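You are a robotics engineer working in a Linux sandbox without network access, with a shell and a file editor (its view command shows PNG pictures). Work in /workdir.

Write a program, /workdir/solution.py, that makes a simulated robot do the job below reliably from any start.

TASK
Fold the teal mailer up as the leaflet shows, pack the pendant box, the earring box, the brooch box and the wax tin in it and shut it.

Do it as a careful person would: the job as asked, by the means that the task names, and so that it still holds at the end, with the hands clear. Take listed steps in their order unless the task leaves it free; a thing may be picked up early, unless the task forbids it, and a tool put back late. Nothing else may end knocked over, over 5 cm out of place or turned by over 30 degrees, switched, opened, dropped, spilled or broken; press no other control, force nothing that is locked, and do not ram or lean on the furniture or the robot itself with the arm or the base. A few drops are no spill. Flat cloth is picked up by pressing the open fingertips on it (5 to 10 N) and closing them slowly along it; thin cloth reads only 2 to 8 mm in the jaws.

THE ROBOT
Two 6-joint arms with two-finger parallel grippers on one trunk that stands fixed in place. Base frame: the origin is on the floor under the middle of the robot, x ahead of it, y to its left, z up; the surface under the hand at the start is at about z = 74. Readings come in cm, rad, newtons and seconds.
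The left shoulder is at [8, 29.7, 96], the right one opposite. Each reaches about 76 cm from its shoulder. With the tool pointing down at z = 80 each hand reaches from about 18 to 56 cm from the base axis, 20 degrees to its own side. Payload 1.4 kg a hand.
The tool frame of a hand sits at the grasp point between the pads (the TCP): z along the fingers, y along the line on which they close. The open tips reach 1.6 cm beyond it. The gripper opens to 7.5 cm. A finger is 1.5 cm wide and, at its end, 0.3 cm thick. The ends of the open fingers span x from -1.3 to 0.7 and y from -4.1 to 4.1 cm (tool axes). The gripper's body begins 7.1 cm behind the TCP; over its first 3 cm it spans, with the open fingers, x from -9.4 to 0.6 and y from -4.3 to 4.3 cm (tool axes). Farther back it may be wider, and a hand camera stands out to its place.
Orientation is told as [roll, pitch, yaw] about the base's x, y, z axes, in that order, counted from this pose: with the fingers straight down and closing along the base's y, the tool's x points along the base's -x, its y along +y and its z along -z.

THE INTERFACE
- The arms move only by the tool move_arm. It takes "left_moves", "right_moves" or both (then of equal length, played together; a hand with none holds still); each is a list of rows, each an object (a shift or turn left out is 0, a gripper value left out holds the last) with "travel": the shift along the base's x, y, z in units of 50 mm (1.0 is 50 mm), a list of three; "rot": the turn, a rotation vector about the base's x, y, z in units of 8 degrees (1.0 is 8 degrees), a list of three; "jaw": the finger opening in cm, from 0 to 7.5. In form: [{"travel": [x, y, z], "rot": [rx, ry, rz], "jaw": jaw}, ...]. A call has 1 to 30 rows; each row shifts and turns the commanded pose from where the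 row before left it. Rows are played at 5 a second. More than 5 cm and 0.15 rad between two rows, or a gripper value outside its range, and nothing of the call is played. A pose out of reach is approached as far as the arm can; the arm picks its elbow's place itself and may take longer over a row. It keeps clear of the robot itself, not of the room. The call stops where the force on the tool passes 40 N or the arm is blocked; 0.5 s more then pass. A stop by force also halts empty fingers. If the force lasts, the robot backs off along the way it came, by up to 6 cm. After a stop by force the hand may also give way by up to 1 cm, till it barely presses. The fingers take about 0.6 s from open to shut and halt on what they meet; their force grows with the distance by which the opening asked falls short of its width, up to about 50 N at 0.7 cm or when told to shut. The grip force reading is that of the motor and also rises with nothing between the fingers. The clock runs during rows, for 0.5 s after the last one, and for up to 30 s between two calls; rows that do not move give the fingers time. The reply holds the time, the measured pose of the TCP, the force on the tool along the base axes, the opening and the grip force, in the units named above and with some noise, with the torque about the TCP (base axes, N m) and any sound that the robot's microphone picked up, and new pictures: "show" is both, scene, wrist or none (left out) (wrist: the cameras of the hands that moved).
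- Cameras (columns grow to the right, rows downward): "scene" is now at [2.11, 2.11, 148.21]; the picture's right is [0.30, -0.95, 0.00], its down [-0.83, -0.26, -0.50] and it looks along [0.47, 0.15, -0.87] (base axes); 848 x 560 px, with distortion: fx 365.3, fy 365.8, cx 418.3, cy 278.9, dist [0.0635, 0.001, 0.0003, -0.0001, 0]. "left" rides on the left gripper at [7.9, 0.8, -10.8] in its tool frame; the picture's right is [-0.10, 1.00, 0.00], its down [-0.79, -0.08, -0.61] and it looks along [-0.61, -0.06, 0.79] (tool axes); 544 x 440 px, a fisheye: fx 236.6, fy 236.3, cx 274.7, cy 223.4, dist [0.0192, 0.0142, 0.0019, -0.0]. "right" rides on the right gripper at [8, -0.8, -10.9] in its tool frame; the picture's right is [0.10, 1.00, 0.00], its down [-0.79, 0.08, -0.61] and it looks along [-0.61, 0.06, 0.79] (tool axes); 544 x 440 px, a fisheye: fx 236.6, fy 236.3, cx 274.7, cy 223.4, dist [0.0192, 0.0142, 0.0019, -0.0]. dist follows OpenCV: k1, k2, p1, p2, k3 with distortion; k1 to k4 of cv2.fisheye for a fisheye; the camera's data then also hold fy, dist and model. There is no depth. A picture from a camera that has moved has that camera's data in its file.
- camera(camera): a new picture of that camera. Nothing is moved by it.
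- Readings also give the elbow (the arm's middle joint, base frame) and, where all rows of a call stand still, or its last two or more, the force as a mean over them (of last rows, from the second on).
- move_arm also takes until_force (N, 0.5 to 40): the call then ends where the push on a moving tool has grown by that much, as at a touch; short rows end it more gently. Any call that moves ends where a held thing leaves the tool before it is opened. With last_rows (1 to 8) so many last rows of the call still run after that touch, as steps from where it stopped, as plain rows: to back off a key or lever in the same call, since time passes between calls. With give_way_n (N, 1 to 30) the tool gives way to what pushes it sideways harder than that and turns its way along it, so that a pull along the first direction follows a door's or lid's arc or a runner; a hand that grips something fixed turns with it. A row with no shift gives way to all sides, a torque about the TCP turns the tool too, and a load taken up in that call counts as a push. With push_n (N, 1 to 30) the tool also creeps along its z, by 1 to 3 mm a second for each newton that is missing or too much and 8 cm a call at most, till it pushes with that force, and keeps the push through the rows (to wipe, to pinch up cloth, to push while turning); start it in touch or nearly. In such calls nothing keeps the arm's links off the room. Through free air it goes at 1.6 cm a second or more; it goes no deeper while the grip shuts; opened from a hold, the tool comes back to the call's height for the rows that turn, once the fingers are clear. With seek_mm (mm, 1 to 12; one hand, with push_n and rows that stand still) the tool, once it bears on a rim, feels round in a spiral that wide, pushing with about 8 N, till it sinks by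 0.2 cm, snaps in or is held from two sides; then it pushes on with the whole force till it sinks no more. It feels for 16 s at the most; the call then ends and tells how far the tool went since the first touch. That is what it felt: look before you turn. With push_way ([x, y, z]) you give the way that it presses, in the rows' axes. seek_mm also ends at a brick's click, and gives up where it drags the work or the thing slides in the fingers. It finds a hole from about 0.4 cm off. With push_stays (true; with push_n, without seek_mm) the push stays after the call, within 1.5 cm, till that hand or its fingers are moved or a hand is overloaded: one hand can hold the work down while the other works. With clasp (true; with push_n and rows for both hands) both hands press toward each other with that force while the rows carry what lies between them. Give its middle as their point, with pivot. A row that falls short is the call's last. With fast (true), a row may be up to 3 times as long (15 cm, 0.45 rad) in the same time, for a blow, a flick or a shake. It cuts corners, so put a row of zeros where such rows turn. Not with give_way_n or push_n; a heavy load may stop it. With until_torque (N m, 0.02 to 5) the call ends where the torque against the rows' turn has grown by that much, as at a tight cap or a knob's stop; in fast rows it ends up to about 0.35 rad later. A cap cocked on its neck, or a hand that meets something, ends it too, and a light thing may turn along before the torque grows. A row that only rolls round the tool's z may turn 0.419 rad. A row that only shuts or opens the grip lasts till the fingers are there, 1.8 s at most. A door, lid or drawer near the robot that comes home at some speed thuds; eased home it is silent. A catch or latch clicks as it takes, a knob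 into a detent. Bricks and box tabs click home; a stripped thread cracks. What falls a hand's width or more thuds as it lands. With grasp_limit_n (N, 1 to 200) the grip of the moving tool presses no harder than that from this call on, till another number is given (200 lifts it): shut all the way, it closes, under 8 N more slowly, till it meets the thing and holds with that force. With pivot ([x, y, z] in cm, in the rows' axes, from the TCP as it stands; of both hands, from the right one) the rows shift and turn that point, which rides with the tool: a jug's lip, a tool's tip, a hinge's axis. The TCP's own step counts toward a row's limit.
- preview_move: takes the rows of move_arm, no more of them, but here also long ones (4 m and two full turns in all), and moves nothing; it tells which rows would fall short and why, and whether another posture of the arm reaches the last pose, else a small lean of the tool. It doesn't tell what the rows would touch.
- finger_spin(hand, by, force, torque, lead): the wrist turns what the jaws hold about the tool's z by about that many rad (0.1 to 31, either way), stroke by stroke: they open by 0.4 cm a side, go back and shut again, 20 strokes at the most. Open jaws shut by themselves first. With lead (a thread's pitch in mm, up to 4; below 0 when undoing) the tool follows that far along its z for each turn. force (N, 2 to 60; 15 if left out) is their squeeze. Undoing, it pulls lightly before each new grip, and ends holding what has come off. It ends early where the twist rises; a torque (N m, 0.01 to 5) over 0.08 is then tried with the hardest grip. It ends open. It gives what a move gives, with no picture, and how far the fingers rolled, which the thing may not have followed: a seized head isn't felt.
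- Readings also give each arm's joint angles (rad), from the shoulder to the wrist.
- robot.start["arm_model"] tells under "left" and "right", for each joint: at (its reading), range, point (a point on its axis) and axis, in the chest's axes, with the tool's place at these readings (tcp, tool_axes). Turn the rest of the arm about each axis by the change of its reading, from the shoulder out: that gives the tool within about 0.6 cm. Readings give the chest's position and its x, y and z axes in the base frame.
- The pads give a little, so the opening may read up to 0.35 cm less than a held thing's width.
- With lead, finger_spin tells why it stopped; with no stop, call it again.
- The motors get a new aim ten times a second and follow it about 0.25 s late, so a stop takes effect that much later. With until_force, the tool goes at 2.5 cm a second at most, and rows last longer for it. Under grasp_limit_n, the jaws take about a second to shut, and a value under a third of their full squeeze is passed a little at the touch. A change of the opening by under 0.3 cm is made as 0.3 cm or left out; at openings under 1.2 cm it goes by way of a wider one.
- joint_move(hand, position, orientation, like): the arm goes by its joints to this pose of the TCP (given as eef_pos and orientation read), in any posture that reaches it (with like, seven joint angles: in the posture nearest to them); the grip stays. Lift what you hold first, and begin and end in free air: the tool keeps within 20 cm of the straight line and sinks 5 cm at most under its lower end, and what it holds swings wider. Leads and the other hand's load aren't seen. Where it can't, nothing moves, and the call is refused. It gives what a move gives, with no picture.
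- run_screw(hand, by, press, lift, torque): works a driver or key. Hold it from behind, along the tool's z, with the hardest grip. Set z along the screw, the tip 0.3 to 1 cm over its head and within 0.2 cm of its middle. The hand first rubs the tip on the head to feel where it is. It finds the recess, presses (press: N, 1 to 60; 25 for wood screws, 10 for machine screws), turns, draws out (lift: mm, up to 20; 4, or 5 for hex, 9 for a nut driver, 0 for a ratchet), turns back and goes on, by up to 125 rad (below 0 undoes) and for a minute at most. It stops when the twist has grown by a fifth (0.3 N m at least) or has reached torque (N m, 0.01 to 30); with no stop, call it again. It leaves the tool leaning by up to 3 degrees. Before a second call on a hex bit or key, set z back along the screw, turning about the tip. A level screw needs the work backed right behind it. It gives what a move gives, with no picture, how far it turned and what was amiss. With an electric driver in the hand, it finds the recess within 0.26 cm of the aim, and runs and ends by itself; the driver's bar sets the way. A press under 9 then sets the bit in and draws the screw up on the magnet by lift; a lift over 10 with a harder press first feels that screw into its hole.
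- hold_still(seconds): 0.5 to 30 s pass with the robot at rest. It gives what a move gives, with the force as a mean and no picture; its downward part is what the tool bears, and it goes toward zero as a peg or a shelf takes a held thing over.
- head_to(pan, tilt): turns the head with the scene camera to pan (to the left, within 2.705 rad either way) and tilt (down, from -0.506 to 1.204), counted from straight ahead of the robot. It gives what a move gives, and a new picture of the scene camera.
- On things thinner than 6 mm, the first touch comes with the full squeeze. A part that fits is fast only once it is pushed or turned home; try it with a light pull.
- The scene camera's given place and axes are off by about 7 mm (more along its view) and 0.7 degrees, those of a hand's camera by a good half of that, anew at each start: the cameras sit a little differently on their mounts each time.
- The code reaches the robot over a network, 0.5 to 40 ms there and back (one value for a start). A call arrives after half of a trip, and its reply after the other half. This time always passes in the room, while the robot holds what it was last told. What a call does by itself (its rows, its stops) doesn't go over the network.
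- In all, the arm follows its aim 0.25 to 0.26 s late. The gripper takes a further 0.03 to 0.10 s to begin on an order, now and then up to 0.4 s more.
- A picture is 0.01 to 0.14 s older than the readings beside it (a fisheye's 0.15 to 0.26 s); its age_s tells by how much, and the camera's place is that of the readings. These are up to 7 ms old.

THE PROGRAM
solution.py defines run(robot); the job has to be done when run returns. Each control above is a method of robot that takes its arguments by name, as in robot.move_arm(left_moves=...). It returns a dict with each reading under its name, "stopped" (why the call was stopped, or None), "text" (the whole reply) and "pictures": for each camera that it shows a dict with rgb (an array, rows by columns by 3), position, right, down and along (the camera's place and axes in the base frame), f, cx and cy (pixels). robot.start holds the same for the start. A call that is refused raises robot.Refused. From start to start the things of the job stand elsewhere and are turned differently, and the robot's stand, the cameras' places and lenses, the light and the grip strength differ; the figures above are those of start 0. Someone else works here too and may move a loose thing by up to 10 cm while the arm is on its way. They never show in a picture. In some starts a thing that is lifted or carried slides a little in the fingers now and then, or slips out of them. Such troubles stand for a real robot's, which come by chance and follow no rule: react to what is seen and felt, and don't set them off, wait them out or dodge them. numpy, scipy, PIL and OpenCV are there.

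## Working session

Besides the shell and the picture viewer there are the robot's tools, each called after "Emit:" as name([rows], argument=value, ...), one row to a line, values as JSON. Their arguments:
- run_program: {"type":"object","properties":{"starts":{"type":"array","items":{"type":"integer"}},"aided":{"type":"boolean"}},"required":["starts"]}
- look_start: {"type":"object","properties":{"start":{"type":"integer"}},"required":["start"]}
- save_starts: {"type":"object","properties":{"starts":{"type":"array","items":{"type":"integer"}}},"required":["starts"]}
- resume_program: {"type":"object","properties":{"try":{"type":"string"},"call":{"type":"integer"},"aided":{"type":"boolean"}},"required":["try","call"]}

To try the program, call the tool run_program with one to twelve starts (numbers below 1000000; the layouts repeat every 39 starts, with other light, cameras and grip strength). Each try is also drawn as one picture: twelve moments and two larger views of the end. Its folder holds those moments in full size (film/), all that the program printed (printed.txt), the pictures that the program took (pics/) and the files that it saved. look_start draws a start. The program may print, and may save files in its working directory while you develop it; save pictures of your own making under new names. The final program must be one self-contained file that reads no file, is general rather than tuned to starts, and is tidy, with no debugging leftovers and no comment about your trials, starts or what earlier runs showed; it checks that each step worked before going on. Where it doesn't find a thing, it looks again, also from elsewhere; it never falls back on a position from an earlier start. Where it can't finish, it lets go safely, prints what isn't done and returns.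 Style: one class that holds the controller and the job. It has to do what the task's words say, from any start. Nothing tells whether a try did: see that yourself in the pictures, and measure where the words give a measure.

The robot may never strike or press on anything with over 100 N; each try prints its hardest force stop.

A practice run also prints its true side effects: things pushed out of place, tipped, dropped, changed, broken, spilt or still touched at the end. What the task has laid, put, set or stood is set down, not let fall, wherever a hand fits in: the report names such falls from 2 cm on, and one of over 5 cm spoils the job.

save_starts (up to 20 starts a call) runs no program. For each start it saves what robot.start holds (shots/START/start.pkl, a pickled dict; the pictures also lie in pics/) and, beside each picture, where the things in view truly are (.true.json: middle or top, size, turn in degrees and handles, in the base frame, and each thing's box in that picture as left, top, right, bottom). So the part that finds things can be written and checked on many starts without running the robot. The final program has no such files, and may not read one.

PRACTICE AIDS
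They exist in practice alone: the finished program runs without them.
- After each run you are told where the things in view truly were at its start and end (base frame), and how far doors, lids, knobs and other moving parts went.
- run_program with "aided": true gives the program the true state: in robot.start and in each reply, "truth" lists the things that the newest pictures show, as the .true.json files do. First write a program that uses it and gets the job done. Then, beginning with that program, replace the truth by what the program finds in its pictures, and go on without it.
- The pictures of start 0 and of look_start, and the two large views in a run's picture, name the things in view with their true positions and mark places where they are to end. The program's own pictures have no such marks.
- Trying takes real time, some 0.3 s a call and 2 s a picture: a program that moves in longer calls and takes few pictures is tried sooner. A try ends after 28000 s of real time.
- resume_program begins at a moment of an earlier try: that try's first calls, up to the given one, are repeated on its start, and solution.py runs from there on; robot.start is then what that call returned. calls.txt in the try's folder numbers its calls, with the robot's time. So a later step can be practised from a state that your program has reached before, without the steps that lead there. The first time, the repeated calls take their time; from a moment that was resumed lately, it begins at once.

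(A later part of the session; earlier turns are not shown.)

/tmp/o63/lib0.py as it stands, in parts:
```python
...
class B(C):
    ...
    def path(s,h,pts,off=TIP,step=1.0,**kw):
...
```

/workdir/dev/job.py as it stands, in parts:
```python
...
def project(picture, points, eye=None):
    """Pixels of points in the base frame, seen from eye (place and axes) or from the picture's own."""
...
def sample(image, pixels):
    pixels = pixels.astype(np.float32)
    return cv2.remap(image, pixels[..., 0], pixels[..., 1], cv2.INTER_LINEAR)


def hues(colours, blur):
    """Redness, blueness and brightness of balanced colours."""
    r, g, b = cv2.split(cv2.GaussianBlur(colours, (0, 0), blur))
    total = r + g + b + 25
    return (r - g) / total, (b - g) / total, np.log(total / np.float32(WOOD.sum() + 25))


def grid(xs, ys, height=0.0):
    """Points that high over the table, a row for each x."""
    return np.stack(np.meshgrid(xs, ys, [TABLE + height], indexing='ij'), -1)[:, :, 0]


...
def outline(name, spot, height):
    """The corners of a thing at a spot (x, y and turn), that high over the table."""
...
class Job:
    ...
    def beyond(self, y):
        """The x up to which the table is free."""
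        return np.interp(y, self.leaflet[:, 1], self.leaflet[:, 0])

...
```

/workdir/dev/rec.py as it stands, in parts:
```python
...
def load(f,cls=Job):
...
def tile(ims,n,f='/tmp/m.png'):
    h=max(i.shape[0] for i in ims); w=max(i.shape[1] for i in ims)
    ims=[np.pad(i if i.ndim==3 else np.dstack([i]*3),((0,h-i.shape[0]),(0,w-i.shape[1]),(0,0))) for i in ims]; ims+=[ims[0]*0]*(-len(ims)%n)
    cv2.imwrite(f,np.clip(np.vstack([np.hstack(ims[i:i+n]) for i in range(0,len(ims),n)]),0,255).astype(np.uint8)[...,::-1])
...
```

```bash
cd /workdir/dev; cat p6_fold.py p8_shut.py; cat devtail.py
```

```text
    # ---- folding ----

    def prise(self, hand):
        """Bends a wing of the flat lid up, so that a finger fits under it.

        One fingertip stands on the lid and the other on the table beyond the wing. The jaws nip the
        wing's edge and go on closing, while the hand rocks over the standing finger.
        """
        def rock(angle, gap, reach, jaw, height=CARD - 0.05, down=0, inward=0):
            return self.to_base(hand, [16.3, 12.13 - reach, height], rx(angle) @ lean(0, 35), jaw,
                                [0, -inward, -down], [0.7, -gap / 2, 1.6])

        def standing(push):
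            return rock(start, 6.8, 6.3, 6.8, down=push)

        start, wing = -5.5, 4.5
        self.travel(hand, rock(start, 6.8, 6.3, 6.8, 1.6), 4)
        push = self.bear(hand, standing, 22)
        axis = rz(self.place[2])[:, 0] * SIDE[hand]
        while start < 1.5 and axis @ self.reading[f'{hand}_wrist_torque'] > 0.3:        # all the load is on the outer finger
            start, push = start + 1, push + 1.5 + (22 - self.reading[f'{hand}_force'][2]) / 2
            self.follow(hand, [standing(push)])
        start += (0, -1.5, 1)[self.round % 3]
        self.follow(hand, [rock(start, 6.1, 6.2, wing - 0.3, down=push + 1, inward=4)], 0.5, grasp_limit_n=7.5)
        gap, poses = max(wing + 0.5, self.reading[f'{hand}_finger_gap'] - 0.6), []
        for angle in np.linspace(start + 2.5, 24, 4):
            reach = wing + gap * cos(angle) - np.sqrt(wing**2 - (gap * sin(angle))**2)
            poses.append(rock(angle, gap, reach, None, down=push + 1, inward=4))
        self.follow(hand, poses, 0.45)
        self.wait(0.5)
        self.angles[f'{hand} wing'] = 14 if self.reading[f'{hand}_finger_gap'] > wing else 5
        self.follow(hand, [rock(24, gap, reach, gap + 1.2, 0.6), rock(12, gap, reach, gap + 1.2, 2.5)], grasp_limit_n=200)

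    def sweep(self, hand, behind, angles, finger=TIP, step=1.2):
        """Pushes a panel round its crease; behind gives the hand's stop for each angle."""
        self.stroke(hand, [behind(angle) for angle in angles], step, finger)

    def raise_back(self, hand, start, far, rest):
        """Gets behind the lid, under its raised wing at first, and folds the back wall over that far, to stay at rest."""
        def behind(angle, v=None):
            v = v or np.interp(angle, [0, 10, 25], [8.7, 8.4, 6.5])
            flat = lean(np.interp(angle, [0, 15, 60, 120, 160], [65, 78, 78, 68, 55]), np.interp(angle, [0, 60, 140], [22, 16, 5]))
            axes = flat @ rz(np.interp(angle, [0, 20, 140], [0, 12, 100]))
            return [5.15 + 11.5 * cos(angle) + 0.15 * sin(angle), v, 0.25 + 11.5 * sin(angle)], axes

        finger = np.array([0.6, 3.75, 1.6])
        if far < 90:
            self.hold_down(OTHER[hand], 0, 6, lean(35, 0, -90), 20)
        else:
            self.hold_down(OTHER[hand], -2, 11, lean(40, 10), 21)
        self.reach(hand, *behind(start, 13.2), 7.5, 4, finger)
        way = [angle for angle in (5, 10, 17, 25, 40, 55, 70, 80, 95, 110, 125, 140, 148) if start < angle < far]
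        self.sweep(hand, behind, [start, *way, far], finger)
        self.wait(5)
        self.sweep(hand, behind, np.linspace(far, rest - 8, 6), finger, 1.5)
        self.angles['back'] = rest
        self.stroke(hand, [behind(rest - 8, 15)], 2, finger)

    def raise_front(self, hand):
        """Gets under the front wall while the other hand tips the mailer back, and folds it far over, so that it stays upright."""
        def tipping(angle):
            angle = self.angles['back'] - angle
            return [5.15 + 14.5 * cos(angle) - 0.4 * sin(angle), 4.5, 0.15 + 14.5 * sin(angle)], lean(30, 15, -90)

        def pressed(angle, force=3.3):
            reach = np.interp(angle, [0, 40, 90], [4.7, 4.5, 4.2])
            along, across = np.array([-cos(angle), 0, sin(angle)]), np.array([sin(angle), 0, cos(angle)])
            late = np.interp(angle, [20, 120], [0, 1])
            return ([-5.15, 2.5, 0.15] + reach * along - 0.3 * across, lean(12 + 10 * late, 29 + 19 * late, -90 - 15 * late),
                    0, force * across * np.interp(angle, [8, 30, 135, 145], [0, 1, 1, 1.8]))

        other, under = OTHER[hand], ([-8.7, 2.5, 0.7], pressed(55)[1])
        self.reach(hand, [-12, 2.5, 1], pressed(0)[1], 0, 4)
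        if self.angles['front'] < 25:
            self.reach(other, *tipping(-14), 0, 12)
            self.sweep(other, tipping, [-5, 4, 13, 22], step=0.6)
            self.stroke(hand, [under], 0.7)
        self.hold_down(other, 0.9, 2.8, lean(43, 8, -90), 23)
        self.stroke(hand, [under], 0.7)
        self.sweep(hand, pressed, [45, 65, 80, 95, 110, 125, 135, 145], step=0.8)
        self.wait(5)
        self.sweep(hand, lambda angle: pressed(angle, 0), [130, 110, 90, 70], step=1.2)
        self.angles['front'] = 78
        self.stroke(hand, [(pressed(70)[0] + [-1, 0, 3], pressed(70)[1])], 2)

    def fold_ear(self, hand, wall):
        """Folds an ear far in, so that it stays inside the side wall. A low push spares the wall's own crease."""
        ear, sign = f'{hand} {wall} ear', 1 if wall == 'back' else -1
        rot, shift = fold(self.angles)[wall]

        def pressed(angle, force=1.1, reach=None):
            reach = reach or np.interp(angle, [0, 60], [4.0, 3.7])
            along, across = np.array([0, cos(angle), sin(angle)]), np.array([0, -sin(angle), cos(angle)])
            late = np.interp(angle, [30, 120], [0, 1])
            axes = lean(45, 27 - 10 * late, -108 - 12 * late) if wall == 'back' else lean(42, 0, -90 + 20 * late)
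            low = np.interp(angle, [60, 135], [1.6, 1.0])
            return (rot @ ([sign * (5.15 + low), 8.5, 0.15] + reach * along - 0.3 * across) + shift, axes,
                    0, force * rot @ across * np.interp(angle, [0, 20], [0, 1]))

        self.hold_down(OTHER[hand], -0.3, 3, lean(42, 4, -90), 20, 9)
        self.reach(hand, *pressed(-15, 0, 7.5)[:3], 7)
        self.sweep(hand, pressed, [-25, 0, 20, 40, 60, 80, 100, 120, 134], step=0.8)
        self.wait(5)
        self.sweep(hand, lambda angle: pressed(angle, 0), [120, 100, 65])
        self.angles[ear] = 80
        self.stroke(hand, [(pressed(65)[0] + [0, 4, 2], pressed(65)[1])], 2)

    def hold_ears(self, hand):
        """Pins the mailer by the two ears of one side. Gives the poses that draw them together, which stands their walls up."""
        def pressing(push, gap=5.0):
            return self.to_base(hand, [0, 9.2, 3.7 + 0.3 * gap], rz(-3) @ lean(45, 0, 90), gap, [0, 0, -push], [-1.3, 0, 0.5])

        tcp, *rest = pressing(0)
        self.travel(hand, (tcp + [0, 0, 1.2], *rest), 8)
        push = self.bear(hand, pressing, 18)
        return [pressing(push, gap) for gap in np.repeat([4.4, 3.8, 3.2, 2.7, 2.2], 2)]

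    def stands(self, hand):
        """Whether a side wall stands, with its inner wall rolled in."""
        outer, top, inner = (self.angles[f'{hand} {name}'] for name in ('outer', 'top', 'inner'))
        return outer > 78 and outer + top + inner > 240

    def hold_for_side(self, hand):
        """Holds the mailer with the other hand: by that hand's side wall if it stands, else on the floor."""
        if self.stands(OTHER[hand]):
            self.hold_side(OTHER[hand])
        else:
            self.hold_down(OTHER[hand], 0, 3.5, lean(40, 4, -90), 20, 9)

    def lift_side(self, hand):
        """Gets under a side wall while the other hand tips the mailer, and stands it up, so that it stays half raised."""
        def stop(v, z, out=40, force=0.0, ahead=30):
            return [-0.7, v, z], lean(out, ahead), 0, [0, -force, 0]

        other = OTHER[hand]
        self.hold_front(other)
        self.reach(hand, *stop(22, 0.9, ahead=15)[:3], 7)
        self.follow(other, [self.on_front(other, tip=5)], 0.4)
        self.stroke(hand, [stop(21, 0.7, ahead=15), stop(19.1, 0.7, ahead=15)], 0.8)
        self.follow(other, [self.on_front(other), self.on_front(other, down=6)], 0.4)
        self.stroke(hand, [stop(19.0, 1.8, 42, 0.2, 15), stop(18.3, 4.0, 44, 0.4, 20), stop(16.5, 6.5, 44, 0.5),
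                           stop(14, 8.5, 42, 0.5), stop(11, 9.6, 40, 0.5), stop(8, 9.7, 35, 0.5)], 0.8)
        self.wait(3)
        self.stroke(hand, [stop(12, 9.6), stop(16, 8.5), stop(18, 9.5)], 1.5)
        self.angles.update({f'{hand} outer': 45, f'{hand} inner': 8})

    def crease_side(self, hand):
        """Breaks the crease at the outer wall's top, which the narrow strip beside it would otherwise leave straight."""
        def clamped(outer, inner, jaw=0, spare=0.35, force=0):
            along = np.array([0, cos(outer), sin(outer)])
            point = [-1.5, 8.83, 0.15] + 5.31 * along + spare * np.array([0, cos(inner), sin(inner)])
            return point, lean(90 - inner, 28), jaw, -force * along

        finger, outer = np.array([0.7, 0, 1.6]), self.angles[f'{hand} outer']
        inner = outer + self.angles[f'{hand} top'] + self.angles[f'{hand} inner']
        self.hold_for_side(hand)
        self.reach(hand, *clamped(outer, inner, 4, 7.5)[:3], 11, finger)
        self.stroke(hand, [clamped(outer, (outer + inner) / 2, 4)], 1.0, finger)
        self.stroke(hand, [clamped(outer, outer + 3)] * 2, 1, finger, grasp_limit_n=30)
        for stage in ((36, 70), (25, 95), (14, 115)):
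            self.stroke(hand, [clamped(*stage, force=1.5)], 0.5, finger)
        self.wait(5)
        self.stroke(hand, [clamped(30, 115), clamped(45, 115), clamped(58, 112)], 0.5, finger)
        self.wait(2)
        self.stroke(hand, [clamped(45, 103), clamped(33, 95), clamped(33, 95, 2.5), clamped(33, 95, 2.5), clamped(33, 97, 2.5, 7.5)],
                    1.0, finger, grasp_limit_n=200)
        self.angles.update({f'{hand} outer': 36, f'{hand} top': 48, f'{hand} inner': 10})

    def roll_side(self, hand):
        """One finger stands the outer wall up and backs it, while the other rolls the inner wall in until its tab clicks."""
        def backed(outer, out, gap, force, reach=4.3, down=0, jaw=None):
            along, across = np.array([0, cos(outer), sin(outer)]), np.array([0, -sin(outer), cos(outer)])
            return self.to_base(hand, [-0.9, 8.83, 0.15] + reach * along - 0.15 * across, lean(out, 33),
                                gap if jaw is None else jaw, force * across - [0, 0, down], [0.7, gap / 2, 1.6])

        clicks = self.clicks
        self.pressed.discard(hand)
        draw = self.hold_side(OTHER[hand]) if self.stands(OTHER[hand]) else self.hold_ears(OTHER[hand])
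        self.travel(hand, backed(14, 55, 7.5, 0, 7.5), 11)
        self.follow(hand, [backed(20, 55, 7.5, 0, 4.6)], 1)
        self.follow(hand, [backed(outer, 55 + outer / 18, 7.5, np.interp(outer, [30, 87], [0, 1.4])) for outer in (30, 45, 60, 75, 87)], 0.6)
        self.angles[f'{hand} outer'] = 87
        self.follow(hand, [backed(87, 60, gap, 1.4) for gap in (7, 6.5, 6, 5.5)], 0.3)
        self.follow(hand, [backed(87, 45, 5.5, 1.2), backed(87, 33, 5.2, 1)], 0.3)
        self.angles.update({f'{hand} top': 60, f'{hand} inner': 15})
        if draw:
            self.follow(OTHER[hand], draw)
            self.angles.update(front=90, back=90)
        self.follow(hand, [backed(87, *stop) for stop in ((22, 4.9, 0.8, 4.2, 1), (12, 4.6, 0.6, 4.0, 2), (3, 4.5, 0.5, 3.0, 3), (3, 4.4, 0.5, 2.0, 3),
                                                         (3, 4.2, 0.5, 1.0, 3), (3, 3.9, 0.5, 0.5, 3))], 0.3)
        self.follow(hand, [backed(90, 1, gap, 0.8, 0.6, 0, 0) for gap in (3, 2.2, 1.5, 1, 1, 1, 1, 1)], 0.5, grasp_limit_n=25)
        self.angles.update({f'{hand} {name}': 90 for name in ('outer', 'top', 'inner', 'front ear', 'back ear')})
        self.seat_tab(hand, clicks)

    def astride(self, hand, height, jaw, down=0, ahead=33, u=-0.9):
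        """The pose with the jaws on both faces of a side wall."""
        return self.to_base(hand, [u, 8.5, height], lean(0, ahead), jaw, [0, 0, -down], [0.7, 0, 1.6])

    def seat_tab(self, hand, clicks):
        """The tab still rides on the floor: grips the wall under its ridge and draws it down into its slot."""
        self.follow(hand, [self.astride(hand, height, 1.4) for height in (1, 1, 1, 4.2, 4.2)], 0.6, grasp_limit_n=200)
        self.follow(hand, [self.astride(hand, 4.2, 0)] * 6, grasp_limit_n=13)
        self.let_go(OTHER[hand])
        self.park(OTHER[hand])
        for down in (7, 10, 13, 16):
            self.follow(hand, [self.astride(hand, 4.2 - down / 40, 0, down)] * 2)
            if self.clicks > clicks:
                break

    def press_ridge(self, hand):
        """Presses a side wall's tab right home, with the fingers' slanted edges across its ridge."""
        def pressing(push):
            return self.to_base(hand, [-1.6, 8.3, 5.7], rz(-5) @ lean(35, 0, 90), 3, [0, 0, -push], [-1.3, 0, 0.5])

        tcp, *rest = pressing(0)
        self.travel(hand, (tcp + [0, 0, 1.2], *rest), 8)
        self.bear(hand, pressing, 20)
        self.pressed.add(hand)

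    def hold_side(self, hand):
        """Holds the mailer by a finished side wall."""
        self.travel(hand, self.astride(hand, 3.1, 3.5, 0, 45, -1.7), 8)
        self.follow(hand, [self.astride(hand, 3.1, 0, down, 45, -1.7) for down in (0, 0, 0, 0, 0, 0, 6)], grasp_limit_n=30)

    # ---- shutting ----

    def fold_wing(self, hand):
        """Folds a wing of the lid far in, so that it will enter the side wall."""
        wing = f'{hand} wing'
        rot, shift = fold(self.angles)['lid']

        def pressed(angle, force=1.2, reach=3.2):
            along, across = np.array([0, cos(angle), sin(angle)]), np.array([0, -sin(angle), cos(angle)])
            late = np.interp(angle, [30, 120], [0, 1])
            return (rot @ ([14.6, 7.72, 0.15] + reach * along - 0.3 * across) + shift, lean(50, 20 + 2 * late, -105 - 10 * late),
                    0, force * rot @ across * np.interp(angle, [0, 20], [0, 1]))

        self.hold_side(OTHER[hand])
        self.reach(hand, *pressed(-15, 0, 7.5)[:3], 9)
        self.sweep(hand, pressed, [-25, 0, 20, 40, 60, 80, 100, 120, 135, 160], step=0.8)
        self.wait(5)
        self.sweep(hand, lambda angle: pressed(angle, 0), [120, 100, 65])
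        self.angles[wing] = 85
        self.stroke(hand, [(pressed(65)[0] + [0, 5, 1], pressed(65)[1])], 2)

    def bend_tuck(self, hand):
        """Clamps the tuck flap and turns it forward on the upright lid."""
        def clamped(angle, jaw=0, down=0, spare=1.7, lid=0):
            along = np.array([-sin(lid), 0, cos(lid)])
            point = [5.15, 1, 5.46] + 9.96 * along + spare * np.array([-sin(angle), 0, cos(angle)])
            return point, ry(-angle) @ lean(30, 0, -90), jaw, -down * along

        lid = self.angles['lid'] + self.angles['back'] - 90
        self.reach(hand, *clamped(lid + 10, 5, 0, 6.5, lid)[:3], 22)
        self.stroke(hand, [clamped(lid + 5, 5, lid=lid)], 1.2)
        self.stroke(hand, [clamped(lid + 5, lid=lid)] * 6, grasp_limit_n=25)
        self.sweep(hand, lambda angle: clamped(angle, 0, 3, lid=-angle / 20), [20, 40, 60, 80])
        self.wait(4)
        self.sweep(hand, clamped, [65, 48])
        self.stroke(hand, [clamped(48, 3)] * 3 + [clamped(48, 3, 0, 6.5)], 1.5, grasp_limit_n=200)
        self.angles['tuck'] = 45

    def close_lid(self, hand):
        """With one finger on the lid and one on the tuck flap, brings the flap in behind the front wall."""
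        def cornered(lid, pitch, depth=1.6, gap=2.6, down=0):
            along, across = np.array([-sin(lid), 0, cos(lid)]), np.array([-cos(lid), 0, -sin(lid)])
            point = [5.15, 2, 5.46] + (9.96 - depth) * along - 0.15 * across
            return self.to_base(hand, point, ry(-pitch) @ lean(30, 0, -90), gap, [0, 0, -down], [0.7, gap / 2, 1.6])

        self.travel(hand, cornered(0, 5, -4.5), 22)
        for depth in (-2, -1, 0, 1, 1.6):
            self.follow(hand, [cornered(0, 3, depth, down=np.interp(depth, [-2, 0], [0, 2.5]))], 0.6)
            self.angles['tuck'] = 90 + np.degrees(np.arctan2(depth, 2.6))
        for lid in (15, 30, 45, 58, 65, 70):
            self.angles['lid'] = lid
            self.follow(hand, [cornered(lid, 3 + 0.8 * lid, down=2)], 0.7)
        self.angles['tuck'] = 100
        self.follow(hand, [cornered(72, 35, down=1.5), cornered(75, 15, down=1.5), cornered(76, 15, gap=5, down=1.5)], 0.7)
        for lid, down in ((82, 2), (90, 3), (92, 6)):
            self.angles.update(lid=lid, tuck=90)
            self.follow(hand, [cornered(lid, 12, gap=5, down=down)], 0.5)
        self.wait(6)

import pickle, time, traceback
np.set_printoptions(precision=2, suppress=True, linewidth=200)
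SHORT={'front wall':'front','back wall':'back','lid':'lid','tuck flap':'tuck'}
for _h in SIDE:
    for _a,_b in (('front ear',)*2,('back ear',)*2,('outer wall','outer'),('wall top','top'),('inner wall','inner'),('lid wing','wing')): SHORT[f'{_h} {_a}']=f'{_h} {_b}'
LOGF=open('log.txt','w',buffering=1)
def log(*a): print(*a,file=LOGF)
short=lambda k:k.replace('left ','L').replace('right ','R').replace(' ear','E')
class Spy:
    def __init__(s,rb): s.rb=rb; s.start=rb.start; s.Refused=rb.Refused; s.n=0; s.T={}; s.fresh=set(); s.see(rb.start)
    def see(s,r):
        if 'truth' in r:
            s.fresh=set()
            for t in r['truth']:
                k=t['name'].replace('teal mailer ',''); k=SHORT.get(k,k); s.T[k]=t; s.fresh.add(k)
            if 'back' not in s.fresh and {'lid','teal mailer'}<=s.fresh:
                m=s.T['teal mailer']; d=rz(-m['yaw']-90)@np.subtract(s.T['lid']['centre'],m['centre']); l=s.T['lid']['now']
                s.T['back']=dict(now=round(np.degrees(np.arctan2(d[2],d[0]-5.15)-np.arctan2(4.98*sin(l),5.32+4.98*cos(l))),1),fake=1); s.fresh.add('back')
            ears=[s.T[k]['centre'][2]-74.15 for k in('left front ear','right front ear') if k in s.fresh]
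            if 'front' not in s.fresh and ears and max(ears)<2.3:
                s.T['front']=dict(now=round(np.degrees(np.arcsin(max(ears)/2.75)),1),fake=1); s.fresh.add('front')
    def __getattr__(s,k):
        f=getattr(s.rb,k)
        def g(**kw):
            r=f(**kw); s.n+=1; s.see(r)
            ex=[l[:150] for l in r['text'].split('\n') if l and not l.startswith(('stops so far','t:','left_','right_','chest','head','left joints','right joints'))] if k!='camera' else []
            if ex or r['stopped']:
                st=[x.name for x in traceback.extract_stack() if x.name not in('g','play','follow','stroke','<lambda>','attempt','run')]
                log(f'  [{s.n}]',st[-1],*(ex or [r['stopped']]),r['left_force'],r['right_force'])
            return r
        return g
class Dev(Job):
    trust=False; trace=False; stop_at=None; traced=()
    def __init__(s,robot,state=None):
        spy=Spy(robot); Job.__init__(s,spy); s.k=0; s.last={}
        if state:
            d=pickle.load(open('/workdir/runs/'+state+'.pkl','rb')); spy.n=d.pop('n'); spy.T.update(d.pop('T',{})); s.__dict__.update(d)
    def state(s):
        d={k:v for k,v in s.__dict__.items() if k not in('robot','fit','pics','union','trust','trace','traced','stop_at') and not callable(v)}; d['n']=s.robot.n; d['T']=dict(s.robot.T)
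        d['reading']={k:v for k,v in s.reading.items() if k not in('pictures','truth')}; return d
    def save(s,name): pickle.dump(s.state(),open(name+'.pkl','wb'))
    def A(s,*names):
        T=s.robot.T; return ' '.join(f"{short(k)}={T[k]['now']}" for k in names if k in s.robot.fresh)
    def tplace(s,fresh=None):
        T=s.robot.T; fresh=fresh or s.robot.fresh; m=T['teal mailer']; ang={k:T[k]['now'] for k in PANELS if k in T and 'now' in T[k]}; poses=fold(ang)
        A=[[0,0]];B=[m['centre'][:2]]
        C={'front':(-7.82,0),'back':(7.81,0),'lid':(15.45,0),'tuck':(22.76,0),**{f'{h} {n}':(u,v*g) for h,g in SIDE.items() for n,u,v in(('outer',0,11.48),('top',0,14.47),('inner',0,17.4))}}
        for k,c in C.items():
            if k in fresh and 'fake' not in T[k] and PANELS[k][0] in fresh|{'floor'}: A.append((poses[k][0]@[*c,.15]+poses[k][1])[:2]); B.append(T[k]['centre'][:2])
        A=np.array(A);B=np.array(B); a=A-A.mean(0); b=B-B.mean(0)
        yaw=np.degrees(np.arctan2((a[:,0]*b[:,1]-a[:,1]*b[:,0]).sum(),(a*b).sum())) if len(A)>2 else m['yaw']+90
        return np.r_[m['centre'][:2],yaw]
    def note(s,h):
        if s.trace==2: Job.snap(s)
        T=s.robot.T; seen=s.__dict__.setdefault('seen',{})
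        ch=[k for k in PANELS if k in s.robot.fresh and 'now' in T[k] and abs(T[k]['now']-seen.get(k,0))>1.5]
        for k in ch: seen[k]=T[k]['now']
        pl=()
        if 'teal mailer' in T:
            m=T['teal mailer']; pl=(*m['centre'][:2],m['yaw']+90); old=s.__dict__.get('pl',(0,0,0)); pl=s.__dict__.update(pl=pl) or pl if np.abs(np.subtract(pl,old)*[1,1,.15]).max()>.25 else ()
        st=[x for x in traceback.extract_stack() if x.name not in('note','play','follow','stroke','sweep','reach')][-1]
        log(f"    [{s.robot.n}] {st.name[:9]} {h[0]} {s.where(h).round(1)} g{s.reading[h+'_finger_gap']:.1f}/{s.reading[h+'_gripper_force']:.0f} F{np.round(s.reading[h+'_force'])}",s.A(*ch),*pl)
    def snap(s,cam='scene'):
        p=Job.snap(s,cam); s.__dict__.setdefault('pics',[]).append(p); s.__dict__.setdefault('union',set()).update(s.robot.fresh); s.pics=s.pics[-3:]
        return p
    def pack_pics(s,pics): return [{k:(cv2.imencode('.png',v)[1] if k=='rgb' else v) for k,v in p.items() if k not in('teal','wood','card','balanced')} for p in pics]
    def find_thing(s,p,name,near=(50,0),within=70):
        r=Job.find_thing(s,p,name,near,within)
        if within<10:
            t=s.robot.T.get(name); tr=None if t is None else np.r_[t['centre'][:2],t['yaw']]+s.off
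            pickle.dump(dict(s.state(),pics=s.pack_pics([p]),name=name,near=near,got=r,true=tr),open(f'pick{s.k:02}.pkl','wb'))
            log('  wrist',name,'was',near.round(1),'got',r if r is None else r.round(1),'true',tr if tr is None else tr.round(1))
        return r
    def look(s):
        s.union=set(); before=s.state(); before.update(place=s.place.copy(),angles=dict(s.angles),backdrop=dict(s.backdrop)); t=time.process_time(); err=None
        if s.trust==2:
            s.wait(0.5); [s.evidence(s.snap(c)) for c in('scene',*SIDE)]; s.misfit=0
        else:
            try: Job.look(s)
            except Trouble as e: err=e
        T=s.robot.T; U=s.union; tr={k:T[k]['now'] for k in CREASES if k in U}; tp=None; o=''
        if 'teal mailer' in U:
            tp=s.tplace(U)
            if 'off' not in s.__dict__: s.off=wrap(s.place-tp)
            tp=tp+s.off; o=f' err {wrap(s.place-tp).round(1)}'
        things={k:np.r_[T[k]['centre'][:2],T[k]['yaw']]+s.off for k in THINGS if k in U}
        rec=dict(before,pics=s.pack_pics(s.pics),true_angles=tr,true_place=tp,true_things=things,T=dict(T),got=(s.place.copy(),dict(s.angles),dict(s.things)))
        pickle.dump(rec,open(f'rec{s.k:02}.pkl','wb'))
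        ch=[k for k in CREASES if abs(tr.get(k,s.angles[k])-s.last.get(k,0))>2.5]
        for k in ch: s.last[k]=tr.get(k,s.angles[k])
        o+=' | '+' '.join(f'{short(k)}={s.last[k]:.0f}'+'?'*(k not in tr) for k in ch)
        if s.trust!=2:
            bad=[f'{short(k)} {s.angles[k]:.0f}/{tr[k]:.0f}' for k in tr if abs(tr[k]-s.angles[k])>5]
            if not s.packed:
                bad+=[f'{k[:4]} none' for k in THINGS if k not in s.things]
                bad+=[f'{k[:4]} {d.round(1)}' for k in things if k in s.things for d in [np.r_[(s.things[k]-things[k])[:2],((s.things[k]-things[k])[2]+90)%180-90 if k!='wax tin' else 0]] if (np.abs(d)>[.6,.6,8]).any()]
            if bad: o+=' | BAD '+', '.join(bad)
            o+=f' | fit {s.misfit:.3f} cpu {time.process_time()-t:.0f}'+(' FAILED' if err else '')
        if s.trust:
            s.place=tp; s.angles={**(before['angles'] if s.trust==2 else s.angles),**tr}; s.things.update(things)
        elif err: raise err
        s.save(f's{s.k:02}')
        log(f'   [{s.robot.n}] t{s.reading["t"]:.0f} P{s.place.round(1)}'+o)
    def attempt(s,what,action):
        if s.stop_at and s.stop_at in what: raise Trouble('stop here')
        s.k+=1; log(f'{s.k} {what}'+f' #{s.tries[what]}'*(s.tries[what]>0))
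        def act():
            try: action()
            except Trouble as e:
                log('  TROUBLE',str(e)[:110],' > '.join(f'{x.name}:{x.lineno}' for x in traceback.extract_tb(e.__traceback__)[2:5])); raise
        s.trace=2*any(k in what for k in s.traced); Job.attempt(s,what,act)
    def play(s,paths,**o):
        try: Job.play(s,paths,**o)
        finally:
            if s.trace and s.place is not None: s.note(next(iter(paths)))

def guarded(f):
    def run(robot):
        try: f(robot)
        except Trouble as e:
            tb=traceback.extract_tb(e.__traceback__); print('TROUBLE',str(e)[:90],' > '.join(f'{x.name}:{x.lineno}' for x in tb[1:]))
    return run
```

```bash
cd /workdir/dev; cat rec.py vf.py vk.py dry.py | head -150; ls ../runs | tail -8; ls ../runs/067_start4 | head -80 | tr '\n' ' '
```

```text
import pickle,glob,cv2,numpy as np
from job import *
np.set_printoptions(precision=2,suppress=True,linewidth=200)
def load(f,cls=Job):
    d=pickle.load(open(f if f[0]=='/' else '/workdir/runs/'+f+'.pkl','rb'))
    j=cls.__new__(cls); j.__dict__.update(leaflet=np.zeros((0,3)),backdrop={}); j.__dict__.update(d); j.angles=dict(j.angles); j.things=dict(j.things)
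    for p in d['pics']: p['rgb']=cv2.imdecode(p['rgb'],1); j.colour_maps(p)
    if 'offsets' not in d or any(not isinstance(v,tuple) for v in d['backdrop'].values()):
        j.offsets=np.zeros(4); j.backdrop={}
        run=f.split('/')[0].replace('066','065')
        if 'rec' in f and 'rec00' not in f: j0,p0,_=load(run+'/rec00'); [j0.evidence(p) for p in p0]; j.backdrop=j0.backdrop
        if not len(j.leaflet): j.leaflet=np.array([[75,0,74.]])
    return j,d['pics'],d
def tile(ims,n,f='/tmp/m.png'):
    h=max(i.shape[0] for i in ims); w=max(i.shape[1] for i in ims)
    ims=[np.pad(i if i.ndim==3 else np.dstack([i]*3),((0,h-i.shape[0]),(0,w-i.shape[1]),(0,0))) for i in ims]; ims+=[ims[0]*0]*(-len(ims)%n)
    cv2.imwrite(f,np.clip(np.vstack([np.hstack(ims[i:i+n]) for i in range(0,len(ims),n)]),0,255).astype(np.uint8)[...,::-1])
def plan(p,sc=4,z=74,x=(95,10),y=(55,-60),key='rgb'):
    X,Y=np.meshgrid(np.arange(x[0],x[1],-1/sc),np.arange(y[0],y[1],-1/sc),indexing='ij'); return sample(p[key],project(p,np.stack([X,Y,X*0+z],-1))).copy()
import sys,time
from rec import *
import job
short=lambda k:k.replace('left ','L').replace('right ','R').replace(' ear','E')
def overlay(j,pics,sc=2):
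    out=[]
    for p in pics:
        part,teal,tr=j.evidence(p)
        d=draw_card(p,part,*lay_out(j.angles,j.place),{'scene':0,'left':j.offsets[:2],'right':j.offsets[2:]}[p['camera']])
        im=np.clip(p['balanced'][part]*1.2,0,255).copy()
        e=(d-teal)*tr
        df=np.dstack([128+127*np.clip(e,0,1)-128*np.clip(-e,0,1),128-128*np.abs(e),128+127*np.clip(-e,0,1)-128*np.clip(e,0,1)])*np.where(tr,1,.5)[...,None]
        out+=[cv2.resize(x.astype(np.float32),None,fx=sc,fy=sc,interpolation=cv2.INTER_LINEAR) for x in(im,df)]
    return out
def test(f,show=False,perturb=None):
    j,pics,d=load(f)
    if perturb: perturb(j)
    t=time.process_time(); ok=j.fit_card(pics); t=time.process_time()-t
    tr=d['true_angles']; tp=d['true_place']
    bad=[f'{short(k)} {j.angles[k]:.0f}/{tr[k]:.0f}' for k in tr if abs(tr[k]-j.angles[k])>4]
    oth=[f'{short(k)} {j.angles[k]:.0f}?{d["angles"][k]:.0f}' for k in CREASES if k not in tr and abs(d['angles'][k]-j.angles[k])>4]
    print(f[:3],f[-8:],'ok' if ok else 'FAIL',f'{j.misfit:.3f} {t:.0f}s',wrap(j.place-tp).round(1) if tp is not None else '',j.offsets.round(1),', '.join(bad),'|',', '.join(oth),flush=True)
    if show: return overlay(j,pics)
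if __name__=='__main__':
    ims=[]
    for f in sys.argv[1:]: ims+=test(f,True)
    tile(ims[0::2]+ims[1::2],3)
from rec import *
import sys
for f in [f for a in sys.argv[1:] for f in sorted(glob.glob('/workdir/runs/'+a+'.pkl'))]:
    j,pics,d=load(f); s=j.find_thing(pics[0],d['name'],d['near'],3)
    print(f[14:-4][-9:],d['name'][:3],None if s is None else (s-d['near']).round(1),end='; ')
# offline dry run of the whole job on a layout:  python dry.py N [fine]
import sys,pickle,time,traceback,numpy as np
sys.path.insert(0,'/workdir/dev')
import geo; from geo import *
import job, sheet
class Dry(Job):
    fine=False; verbose=True; drift=0
    def __init__(s,n=None):
        Job.__init__(s,FR); s.reading=dict(s.reading); s.jaw={h:0 for h in SIDE}; s.robot=s; s.start=FR.start; s.worst={}; s.rows=0; s.rng=np.random.default_rng(n); s.lines=[]; s.troubles=0
        s.table=(15,-48,59); s.leaflet=np.array([(85,y,74) for y in range(-37,38)],float); s.place=BENCH.copy()
        if n is not None:
            s.table,s.leaflet,s.place,s.things=pickle.load(open('/workdir/dev/layouts.pkl','rb'))[n]
    def note(s,key,v,lim):
        if v<lim and v<s.worst.get(key,(9,))[0]:
            fr=[f for f in traceback.extract_stack() if f.filename.endswith('job.py') and f.name not in('play','stroke','travel','reach','follow','sweep','run','attempt','<lambda>')]
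            s.worst[key]=(v,f'{fr[-1].name[:8]}:{fr[-1].lineno}' if fr else '')
    def play(s,paths,**o):
        geo.J.place=s.place; n=max(len(p) for p in paths.values()); poses=fold(s.angles); cache={}; s.rows+=n+2.5; s.mover=next(iter(paths))
        if 'grasp_limit_n' in o: s.gripping[s.mover]=o['grasp_limit_n']<200
        for k in range(n):
            for h,p in paths.items():
                q,jaw,s.push[h]=p[min(k,len(p)-1)]; s.joints[h]=q; s.jaw[h]=s.jaw[h] if jaw is None else jaw
                t,R,pts,axes=s.forward(h,q); pu=s.push[h]; t,R=s.forward(h,q+(np.cross(axes,t-pts)@pu[:3]+axes@pu[3:])/STIFFNESS)[:2]
                if np.linalg.norm(t-s.aim[h][0])>4.9 or np.linalg.norm(turn_between(s.aim[h][1],R))>.149: s.note('ROW '+h,-1,0)
                s.aim[h]=(t,R); r=s.arm[h]['range']; s.note(h[0]+' spare*10',10*min((q-r[:,0]).min(),(r[:,1]-q).min()),s.__dict__.get('spare_lim',.3))
            if not s.fine or k%max(1,n//6) and k!=n-1: continue
            D={}
            for h in SIDE:
                if h in paths or h not in cache: cache[h]=parts(h,(*s.true_pose(h,s.joints[h]),s.jaw[h]))[0]
                D[h]=cache[h]
            t={b:cKDTree(v) for b,v in D['right'].items()}
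            c=min((t[b].query(D['left'][a][::3],distance_upper_bound=4)[0].min(),a,b) for a in D['left'] for b in t); s.note(f'LR {c[1]}/{c[2]}',c[0],2.0)
            held=s.__dict__.get('held'); ob=cKDTree(s.obstacles(held)); s.D=D
            for h in paths:
                for p in('fA','fB','body','cam','wrist','fore'):
                    X=D[h][p]; nm=p if p not in('fA','fB') else 'fing'
                    if nm!='fing': s.note(f'{h[0]} {p}/table',X[:,2].min()-TABLE,1.0)
                    s.note(f'{h[0]} {nm}/plate',plate(X),1.5); s.note(f'{h[0]} {nm}/obst',ob.query(X[::2],distance_upper_bound=3)[0].min(),.5 if nm=='fing' else 1.5)
                    if s.fine>1 or nm!='fing':
                        for pn in PANELS:
                            if pn!='floor' and (abs(poses[pn][0][2,2])<.95 or nm!='fing'): s.note(f'{h[0]} {nm}/{pn}',panel_d(X[::2],pn,poses).min(),.2 if nm=='fing' else .5)
        for h in SIDE:
            t,R=s.forward(h,s.joints[h])[:2]; s.reading[h+'_eef_pos']=t; s.reading[h+'_orientation']=Rotation.from_matrix(R@DOWN).as_euler('xyz'); s.reading[h+'_joint angles']=np.insert(s.joints[h],2,0)
            s.reading[h+'_finger_gap']=s.jaw[h] if not s.gripping[h] else s.__dict__.get('width',6.1); s.reading[h+'_force']=-1.3*s.push[h][:3]
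    def pick(s,h,name,grip): s.width=s.span(name,grip[0]); s.held=name; s.info+=f' {h[0]} {name[:4]} {s.things[name].round()} g{np.round(grip)}'; return Job.pick(s,h,name,grip)
    def set_down(s,h,name,spot,*a): s.info+=f' -> {spot.round()}'; Job.set_down(s,h,name,spot,*a); s.width=6.1
    def find_thing(s,p,name,*a): return s.things[name].copy()
    def wait(s,t): s.rows+=5*t
    def snap(s,*a): pass
    def look(s):
        if s.drift and s.__dict__.get('what','').split()[0] not in('draw','push','bring','lay','pack'): s.place=s.place+s.rng.normal(size=3)*[.6,.6,1.5]*s.drift
    def attempt(s,what,action):
        s.worst={}; s.info=''; s.what=what; s.held=None; t=time.process_time()
        def act():
            try: action()
            except Trouble as e: s.info+=f' TROUBLE {e} '+' > '.join(f'{x.name}:{x.lineno}' for x in traceback.extract_tb(e.__traceback__)[2:4]); s.troubles+=1
        Job.attempt(s,what,act); t=time.process_time()-t
        l=f"{what}{s.info} {s.place.round(1) if 'mailer' in what else ''}"+(f' cpu {t:.0f}' if t>8 and not s.fine else '')+' '.join(f' {a} {v[0]:.1f}@{v[1]};' for a,v in s.worst.items())
        s.lines.append((l,bool(s.worst) or 'TROUBLE' in l or ' cpu ' in l))
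        if s.verbose: print(l)
    def draw(s,f='/tmp/m.png'): cv2.imwrite(f,view(s.D,s.angles)[...,::-1])
if __name__=='__main__':
    j=Dry(int(sys.argv[1])); j.fine=int(sys.argv[2]) if len(sys.argv)>2 else 0; j.park('left'); j.park('right'); j.run(); print('sim s',j.rows/5)
064_start33
065_start1
065_start10
065_start34
066_start1
067_start17
067_start34
067_start4
calls.txt film film.png log.txt pick01.pkl pick02.pkl pick03.pkl pick04.pkl pick05.pkl pick06.pkl pick07.pkl pics printed.txt rec00.pkl rec01.pkl rec02.pkl rec03.pkl rec04.pkl rec05.pkl rec06.pkl rec07.pkl rec08.pkl rec09.pkl rec10.pkl rec11.pkl rec12.pkl rec13.pkl rec14.pkl rec15.pkl rec16.pkl rec17.pkl rec18.pkl rec19.pkl rec20.pkl rec21.pkl rec22.pkl rec23.pkl rec24.pkl rec25.pkl rec26.pkl rec27.pkl rec28.pkl rec29.pkl rec30.pkl rec31.pkl s00.pkl s01.pkl s02.pkl s03.pkl s04.pkl s05.pkl s06.pkl s07.pkl s08.pkl s09.pkl s10.pkl s11.pkl s12.pkl s13.pkl s14.pkl s15.pkl s16.pkl s17.pkl s18.pkl s19.pkl s20.pkl s21.pkl s22.pkl s23.pkl s24.pkl s25.pkl s26.pkl s27.pkl s28.pkl s29.pkl s30.pkl s31.pkl solution.py 
```

```bash
cd /workdir/runs; cut -c1-110 067_start34/log.txt | sed 's/| BAD.*//' | awk 'NR<=125' | paste -sd' ' | sed 's/  */ /g' | sed 's/ \([0-9]* [a-z]\)/\n\1/g' | cut -c1-170 | head -70
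```

```text
 [54] t64 P[ 51.1 -19.2 135.9] err [0. 0. 0.] | | fit 0.007 cpu 8
1 lay the things ready wrist brooch box was [ 74.2 -17.2 124.5] got [ 74. -17.2 129.7] true [ 74. -17. 120.9] [69] t98 P[ 51.1 -19.1 135.9] err [-0. 0. 0.] | | fit 0.007 
2 lay the things ready #1 wrist pendant box was [58.3 4. 57.8] got None true [ 66.8 8.3 -119.1] TROUBLE the pendant box is not where it was set_aside:1324 > pick:1289 [77
3 lay the things ready #2 wrist pendant box was [67.1 8.3 59.4] got [66.5 9. 66.8] true [ 66.8 8.3 -119.1] [91] t140 P[ 51.1 -19.1 135.9] err [-0. 0. 0.] | | fit 0.007 cp
4 lay the things ready #3 wrist wax tin was [46.2 11.6 37.8] got [45.9 11.8 69.2] true [ 46. 11.5 161.9] [105] t165 P[ 51.1 -19.1 135.9] err [-0. 0. 0.] | | fit 0.007 cpu
5 lay the things ready #4 wrist earring box was [ 69.6 -39. 32.6] got [ 69.4 -39.4 31.7] true [ 69.4 -38.9 32.9] [119] t193 P[ 51.1 -19.1 135.9] err [0. 0. 0.] | | fit 0.
6 push the mailer into place [127] t213 P[ 47.2 -13. 115.1] err [-0. -0. -0.2] | | fit 0.005 cpu 8
7 push the mailer into place #1 [135] t236 P[43.2 -5.5 90.6] err [ 0. -0. -0.1] | | fit 0.005 cpu 9
8 push the mailer into place #2 [143] t266 P[ 38. -10.2 52.2] err [ 0.1 0. -0.2] | | fit 0.005 cpu 8
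9 push the mailer into place #3 [150] t289 P[ 40.8 -10.1 37. ] err [ 0. 0. -0.] | | fit 0.006 cpu 8
10 push the mailer into place #4 [157] t311 P[38. -2.7 14.6] err [ 0. 0. -0.1] | | fit 0.006 cpu 8
11 push the mailer into place #5 [164] t335 P[39.3 -3.2 5.1] err [ 0. -0. -0.1] | | fit 0.006 cpu 4
12 push the mailer into place #6 [171] t350 P[39.4 -0.7 2.1] err [ 0.1 0.1 -0.2] | | fit 0.006 cpu 7
13 prise up a wing [185] t377 P[39.5 -0.7 2.1] err [ 0.1 0.1 -0.2] | Lwing=14? | fit 0.006 cpu 4
14 lift the lid [199] t418 P[39.4 -0.6 2.8] err [ 0. 0. -0.1] | back=40? | fit 0.008 cpu 9
15 raise the back wall [214] t466 P[39.3 -0.6 3. ] err [ 0. 0. -0.1] | back=78? lid=3? Lwing=17 | fit 0.008 cpu 4
16 push the mailer into place #7 [221] t479 P[39.3 -0.4 2.7] err [ 0.1 0.1 -0.2] | | fit 0.008 cpu 4
17 push the mailer into place #8 [228] t493 P[39.4 -0.2 2.3] err [ 0.1 0. -0.1] | | fit 0.008 cpu 4
18 push the mailer into place #9 [235] t508 P[39.4 -0.7 1.9] err [ 0. 0.1 -0.2] | | fit 0.008 cpu 8
19 push the mailer into place #10 [242] t526 P[39.5 0.2 0.4] err [ 0.1 0.1 -0.1] | | fit 0.008 cpu 5
20 push the mailer into place #11 [249] t540 P[39.5 -0.2 0.7] err [ 0.1 0. -0.2] | | fit 0.008 cpu 5
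21 push the mailer into place #12 [256] t554 P[39.5 0.2 0.1] err [ 0.1 0. -0.1] | | fit 0.008 cpu 5
22 push the mailer into place #13 [263] t574 P[39.7 -0.1 1.4] err [ 0. -0. -0.1] | back=73? | fit 0.008 cpu 10
23 push the mailer into place #14 [270] t600 P[39.8 -0.6 1.5] err [ 0.1 0. -0. ] | | fit 0.008 cpu 5
24 push the mailer into place #15 [277] t614 P[39.8 -0.5 1.2] err [ 0.1 0.1 -0.1] | | fit 0.008 cpu 9
25 push the mailer into place #16 [284] t633 P[39.8 -0.5 1.2] err [ 0.1 0.1 -0.1] | | fit 0.009 cpu 9
26 push the mailer into place #17 [291] t652 P[39.8 -0.5 1.2] err [ 0.1 0.1 -0.1] | | fit 0.008 cpu 9
27 push the mailer into place #18 [298] t670 P[39.9 -0.1 0.5] err [ 0.1 0. -0.1] | | fit 0.008 cpu 5
28 push the mailer into place #19 [305] t685 P[39.9 -0.1 0.5] err [ 0.1 0. -0.1] | | fit 0.008 cpu 9
29 push the mailer into place #20 [312] t703 P[39.9 -0.1 0.5] err [ 0.1 0. -0.1] | | fit 0.008 cpu 9
30 push the mailer into place #21 [319] t722 P[39.9 0.2 -0.2] err [ 0. 0.1 -0.1] | | fit 0.008 cpu 5
31 push the mailer into place #22 [326] t737 P[39.9 -0.2 0.1] err [ 0.1 0.1 -0.1] | | fit 0.009 cpu 5
32 push the mailer into place #23 [333] t751 P[40. -0.1 0.2] err [ 0.1 0. -0.1] | | fit 0.009 cpu 9
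33 push the mailer into place #24 [340] t769 P[40. 0.2 -0.6] err [ 0. 0. -0.1] | | fit 0.009 cpu 5
34 push the mailer into place #25 [347] t783 P[40. -0.1 -0.4] err [ 0.1 0.1 -0.1] | | fit 0.008 cpu 4
35 push the mailer into place #26 [354] t797 P[40. -0. -0.4] err [ 0.1 0. -0.1] | | fit 0.009 cpu 7
36 push the mailer into place #27 [361] t814 P[40.1 0.3 -1.1] err [ 0. 0.1 -0.1] | | fit 0.009 cpu 4
37 push the mailer into place #28 [368] t827 P[40.1 0. -0.7] err [ 0.1 0.1 -0. ] | | fit 0.008 cpu 5
38 push the mailer into place #29 [375] t841 P[40.2 0.1 -0.8] err [ 0.1 0. -0.1] | | fit 0.009 cpu 8
39 push the mailer into place #30 [382] t858 P[40.3 -0.3 -1. ] err [ 0.1 0. -0.1] | | fit 0.008 cpu 4
40 push the mailer into place #31 [389] t872 P[40.2 -0.3 -1. ] err [ 0.1 0. -0.1] | | fit 0.008 cpu 8
41 push the mailer into place #32 [396] t890 P[40.3 -0.3 -0.9] err [ 0.1 0. -0.1] | | fit 0.009 cpu 8
42 push the mailer into place #33 [403] t908 P[40.3 -0.3 -1. ] err [ 0.1 0.1 -0.1] | | fit 0.008 cpu 9
43 push the mailer into place #34 [410] t926 P[40.3 -0.3 -0.9] err [ 0.1 0.1 -0.1] | | fit 0.008 cpu 9
44 push the mailer into place #35 [417] t946 P[41. -0.4 -6. ] err [ 0.1 0.1 -0.1] | | fit 0.009 cpu 5
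45 raise the front wall [435] t992 P[41. -0.5 -7.2] err [ 0.2 -0. -0.1] | front=81? back=66? Lwing=19? | fit 0.010 cpu 9
46 draw the mailer into place [444] t1016 P[42.3 0. -0.2] err [ 0.2 0.1 -0.2] | Lwing=16 | fit 0.012 cpu 5
47 fold the left back ear in [458] t1056 P[42.3 0. -0.2] err [ 0.2 0.1 -0.1] | back=69? LbackE=78? | fit 0.012 cpu 5
48 fold the left front ear in [472] t1095 P[42.3 0. -0.3] err [ 0.1 0.1 -0.2] | front=78? LfrontE=77 | fit 0.012 cpu 5
49 fold the right back ear in [486] t1136 P[42.3 0. -0.3] err [ 0.2 0.1 -0.1] | RbackE=80? | fit 0.013 cpu 5
50 fold the right front ear in [500] t1175 P[42.3 -0. -0.3] err [ 0.2 0. -0. ] | RfrontE=77 | fit 0.012 cpu 5
51 lift the left wall [516] t1214 P[42.8 -0.3 -0.9] err [ 0.2 0. -0.2] | Louter=47
52 crease the left wall [535] t1263 P[42.8 -0.3 -0.8] err [ 0.2 0. -0. ] | lid=0? Louter=36 Ltop=43 Linner=10 | fit 0.013 cpu 5
53 roll the left wall in [553] seat_tab heard: click [-1.6, 0.4, 14.1] [0.8, 0.5, 0.9] [559] t1315 P[42.6 -0.1 -1.3] err [ 0.2 0.1 -0.4] | front=87? back=87? LfrontE=89 L
54 press the left tab home [567] t1333 P[42.6 -0.1 -1.2] err [ 0.2 0.1 -0.3] | LfrontE=96? Ltop=94 Linner=85 | fit 0.011 cpu 5
55 lift the right wall [583] t1372 P[42.8 0.1 -1.1] err [ 0.2 0. -0.2] | RfrontE=84 RbackE=84 Router=47
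56 crease the right wall [602] t1416 P[42.7 0. -1.4] err [ 0.3 0.1 -0.2] | Router=40 Rtop=49 | fit 0.013 cpu 4
57 roll the right wall in [618] seat_tab heard: click [-0.9, 0.5, -1.0] [-0.6, 0.5, 8.4] [624] t1463 P[41.8 -0.5 -2.1] err [ 0.2 0.1 -0.2] | LfrontE=92? RfrontE=89 RbackE
58 press the right tab home [632] t1484 P[41.7 -0.5 -2.2] err [ 0.3 0.1 -0.4] | Rtop=95 Rinner=84 
```

```bash
cd /workdir/dev; grep -A2 "lay the" ../runs/067_start4/log.txt | sed 's/| BAD.*//' | cut -c1-150 | head -32; cat > /tmp/a.py <<'E'
import sys; sys.path.insert(0,'/workdir/dev')
from rec import *
ims=[]
for f in ('067_start4/pick01','067_start4/pick02','067_start4/pick04','067_start34/pick60' ):
    try: j,pics,d=load(f)
    except FileNotFoundError: continue
    p=pics[0]; im=np.clip(p['balanced'],0,255).astype(np.uint8).copy()
    for z in (0,1.7): cv2.polylines(im,[project(p,outline(d['name'],d['near'],z)).astype(np.int32)],True,(0,255,0))
    ims.append(im)
    pts=grid([d['near'][0]],[d['near'][1]],1.7); print(np.dstack(hues(sample(p['balanced'],project(p,grid(d['near'][0]+np.arange(-1,1.1,.4),d['near'][1]+np.arange(-1,1.1,.4),1.7))),1.5))[3,3], j.beyond(d['near'][1]),d['near'])
tile(ims,3)
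E
python /tmp/a.py; ls ../runs/067_start34/pick*
```

```text
1 lay the things ready
  wrist wax tin was [71.8  9.9 58.9] got None true [ 71.6   9.8 -77.9]
  TROUBLE the wax tin is not where it was set_aside:1324 > pick:1289
--
2 lay the things ready #1
  wrist wax tin was [71.8  9.9 63.5] got None true [ 71.6   9.8 -77.9]
  TROUBLE the jaws missed the wax tin set_aside:1324 > pick:1295
--
3 lay the things ready #2
  wrist pendant box was [57.  17.3 36. ] got [56.9 17.6 35.4] true [  56.9   17.3 -143.9]
   [88] t138 P[48.8 -5.4 -0.8] err [-0.   0.   0.1] |  | fit 0.010 cpu 4
4 lay the things ready #3
  wrist wax tin was [73.3  9.9 63.5] got None true [ 73.2   9.8 -70.9]
  TROUBLE the wax tin is not where it was set_aside:1324 > pick:1289
--
5 lay the things ready #4
  wrist wax tin was [73.3  9.9 35.4] got None true [ 73.2   9.8 -70.9]
  TROUBLE the jaws missed the wax tin set_aside:1324 > pick:1295
--
6 lay the things ready #5
  wrist brooch box was [ 44.7 -30.3 162.1] got [ 44.6 -30.3 161.9] true [ 44.7 -30.3 -17.9]
   [121] t209 P[48.9 -5.4 -0.9] err [-0.  0. -0.] |  | fit 0.010 cpu 4
7 lay the things ready #6
  wrist earring box was [ 68.3 -24.6 102.9] got [ 68.2 -24.7 103.3] true [ 68.2 -24.6 102.1]
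   [135] t238 P[48.8 -5.4 -0.9] err [-0.  0.  0.] |  | fit 0.009 cpu 4
[ 0.17 -0.06 -0.32] 98.5 [71.75  9.92 58.86]
[ 0.17 -0.06 -0.2 ] 98.5 [71.79  9.91 63.48]
[ 0.2  -0.07 -0.26] 98.5 [73.34  9.87 63.51]
[ 0.18 -0.1  -0.24] 98.5 [48.42 30.87 68.24]
../runs/067_start34/pick01.pkl
../runs/067_start34/pick02.pkl
../runs/067_start34/pick03.pkl
../runs/067_start34/pick04.pkl
../runs/067_start34/pick05.pkl
../runs/067_start34/pick59.pkl
../runs/067_start34/pick60.pkl
../runs/067_start34/pick61.pkl
```

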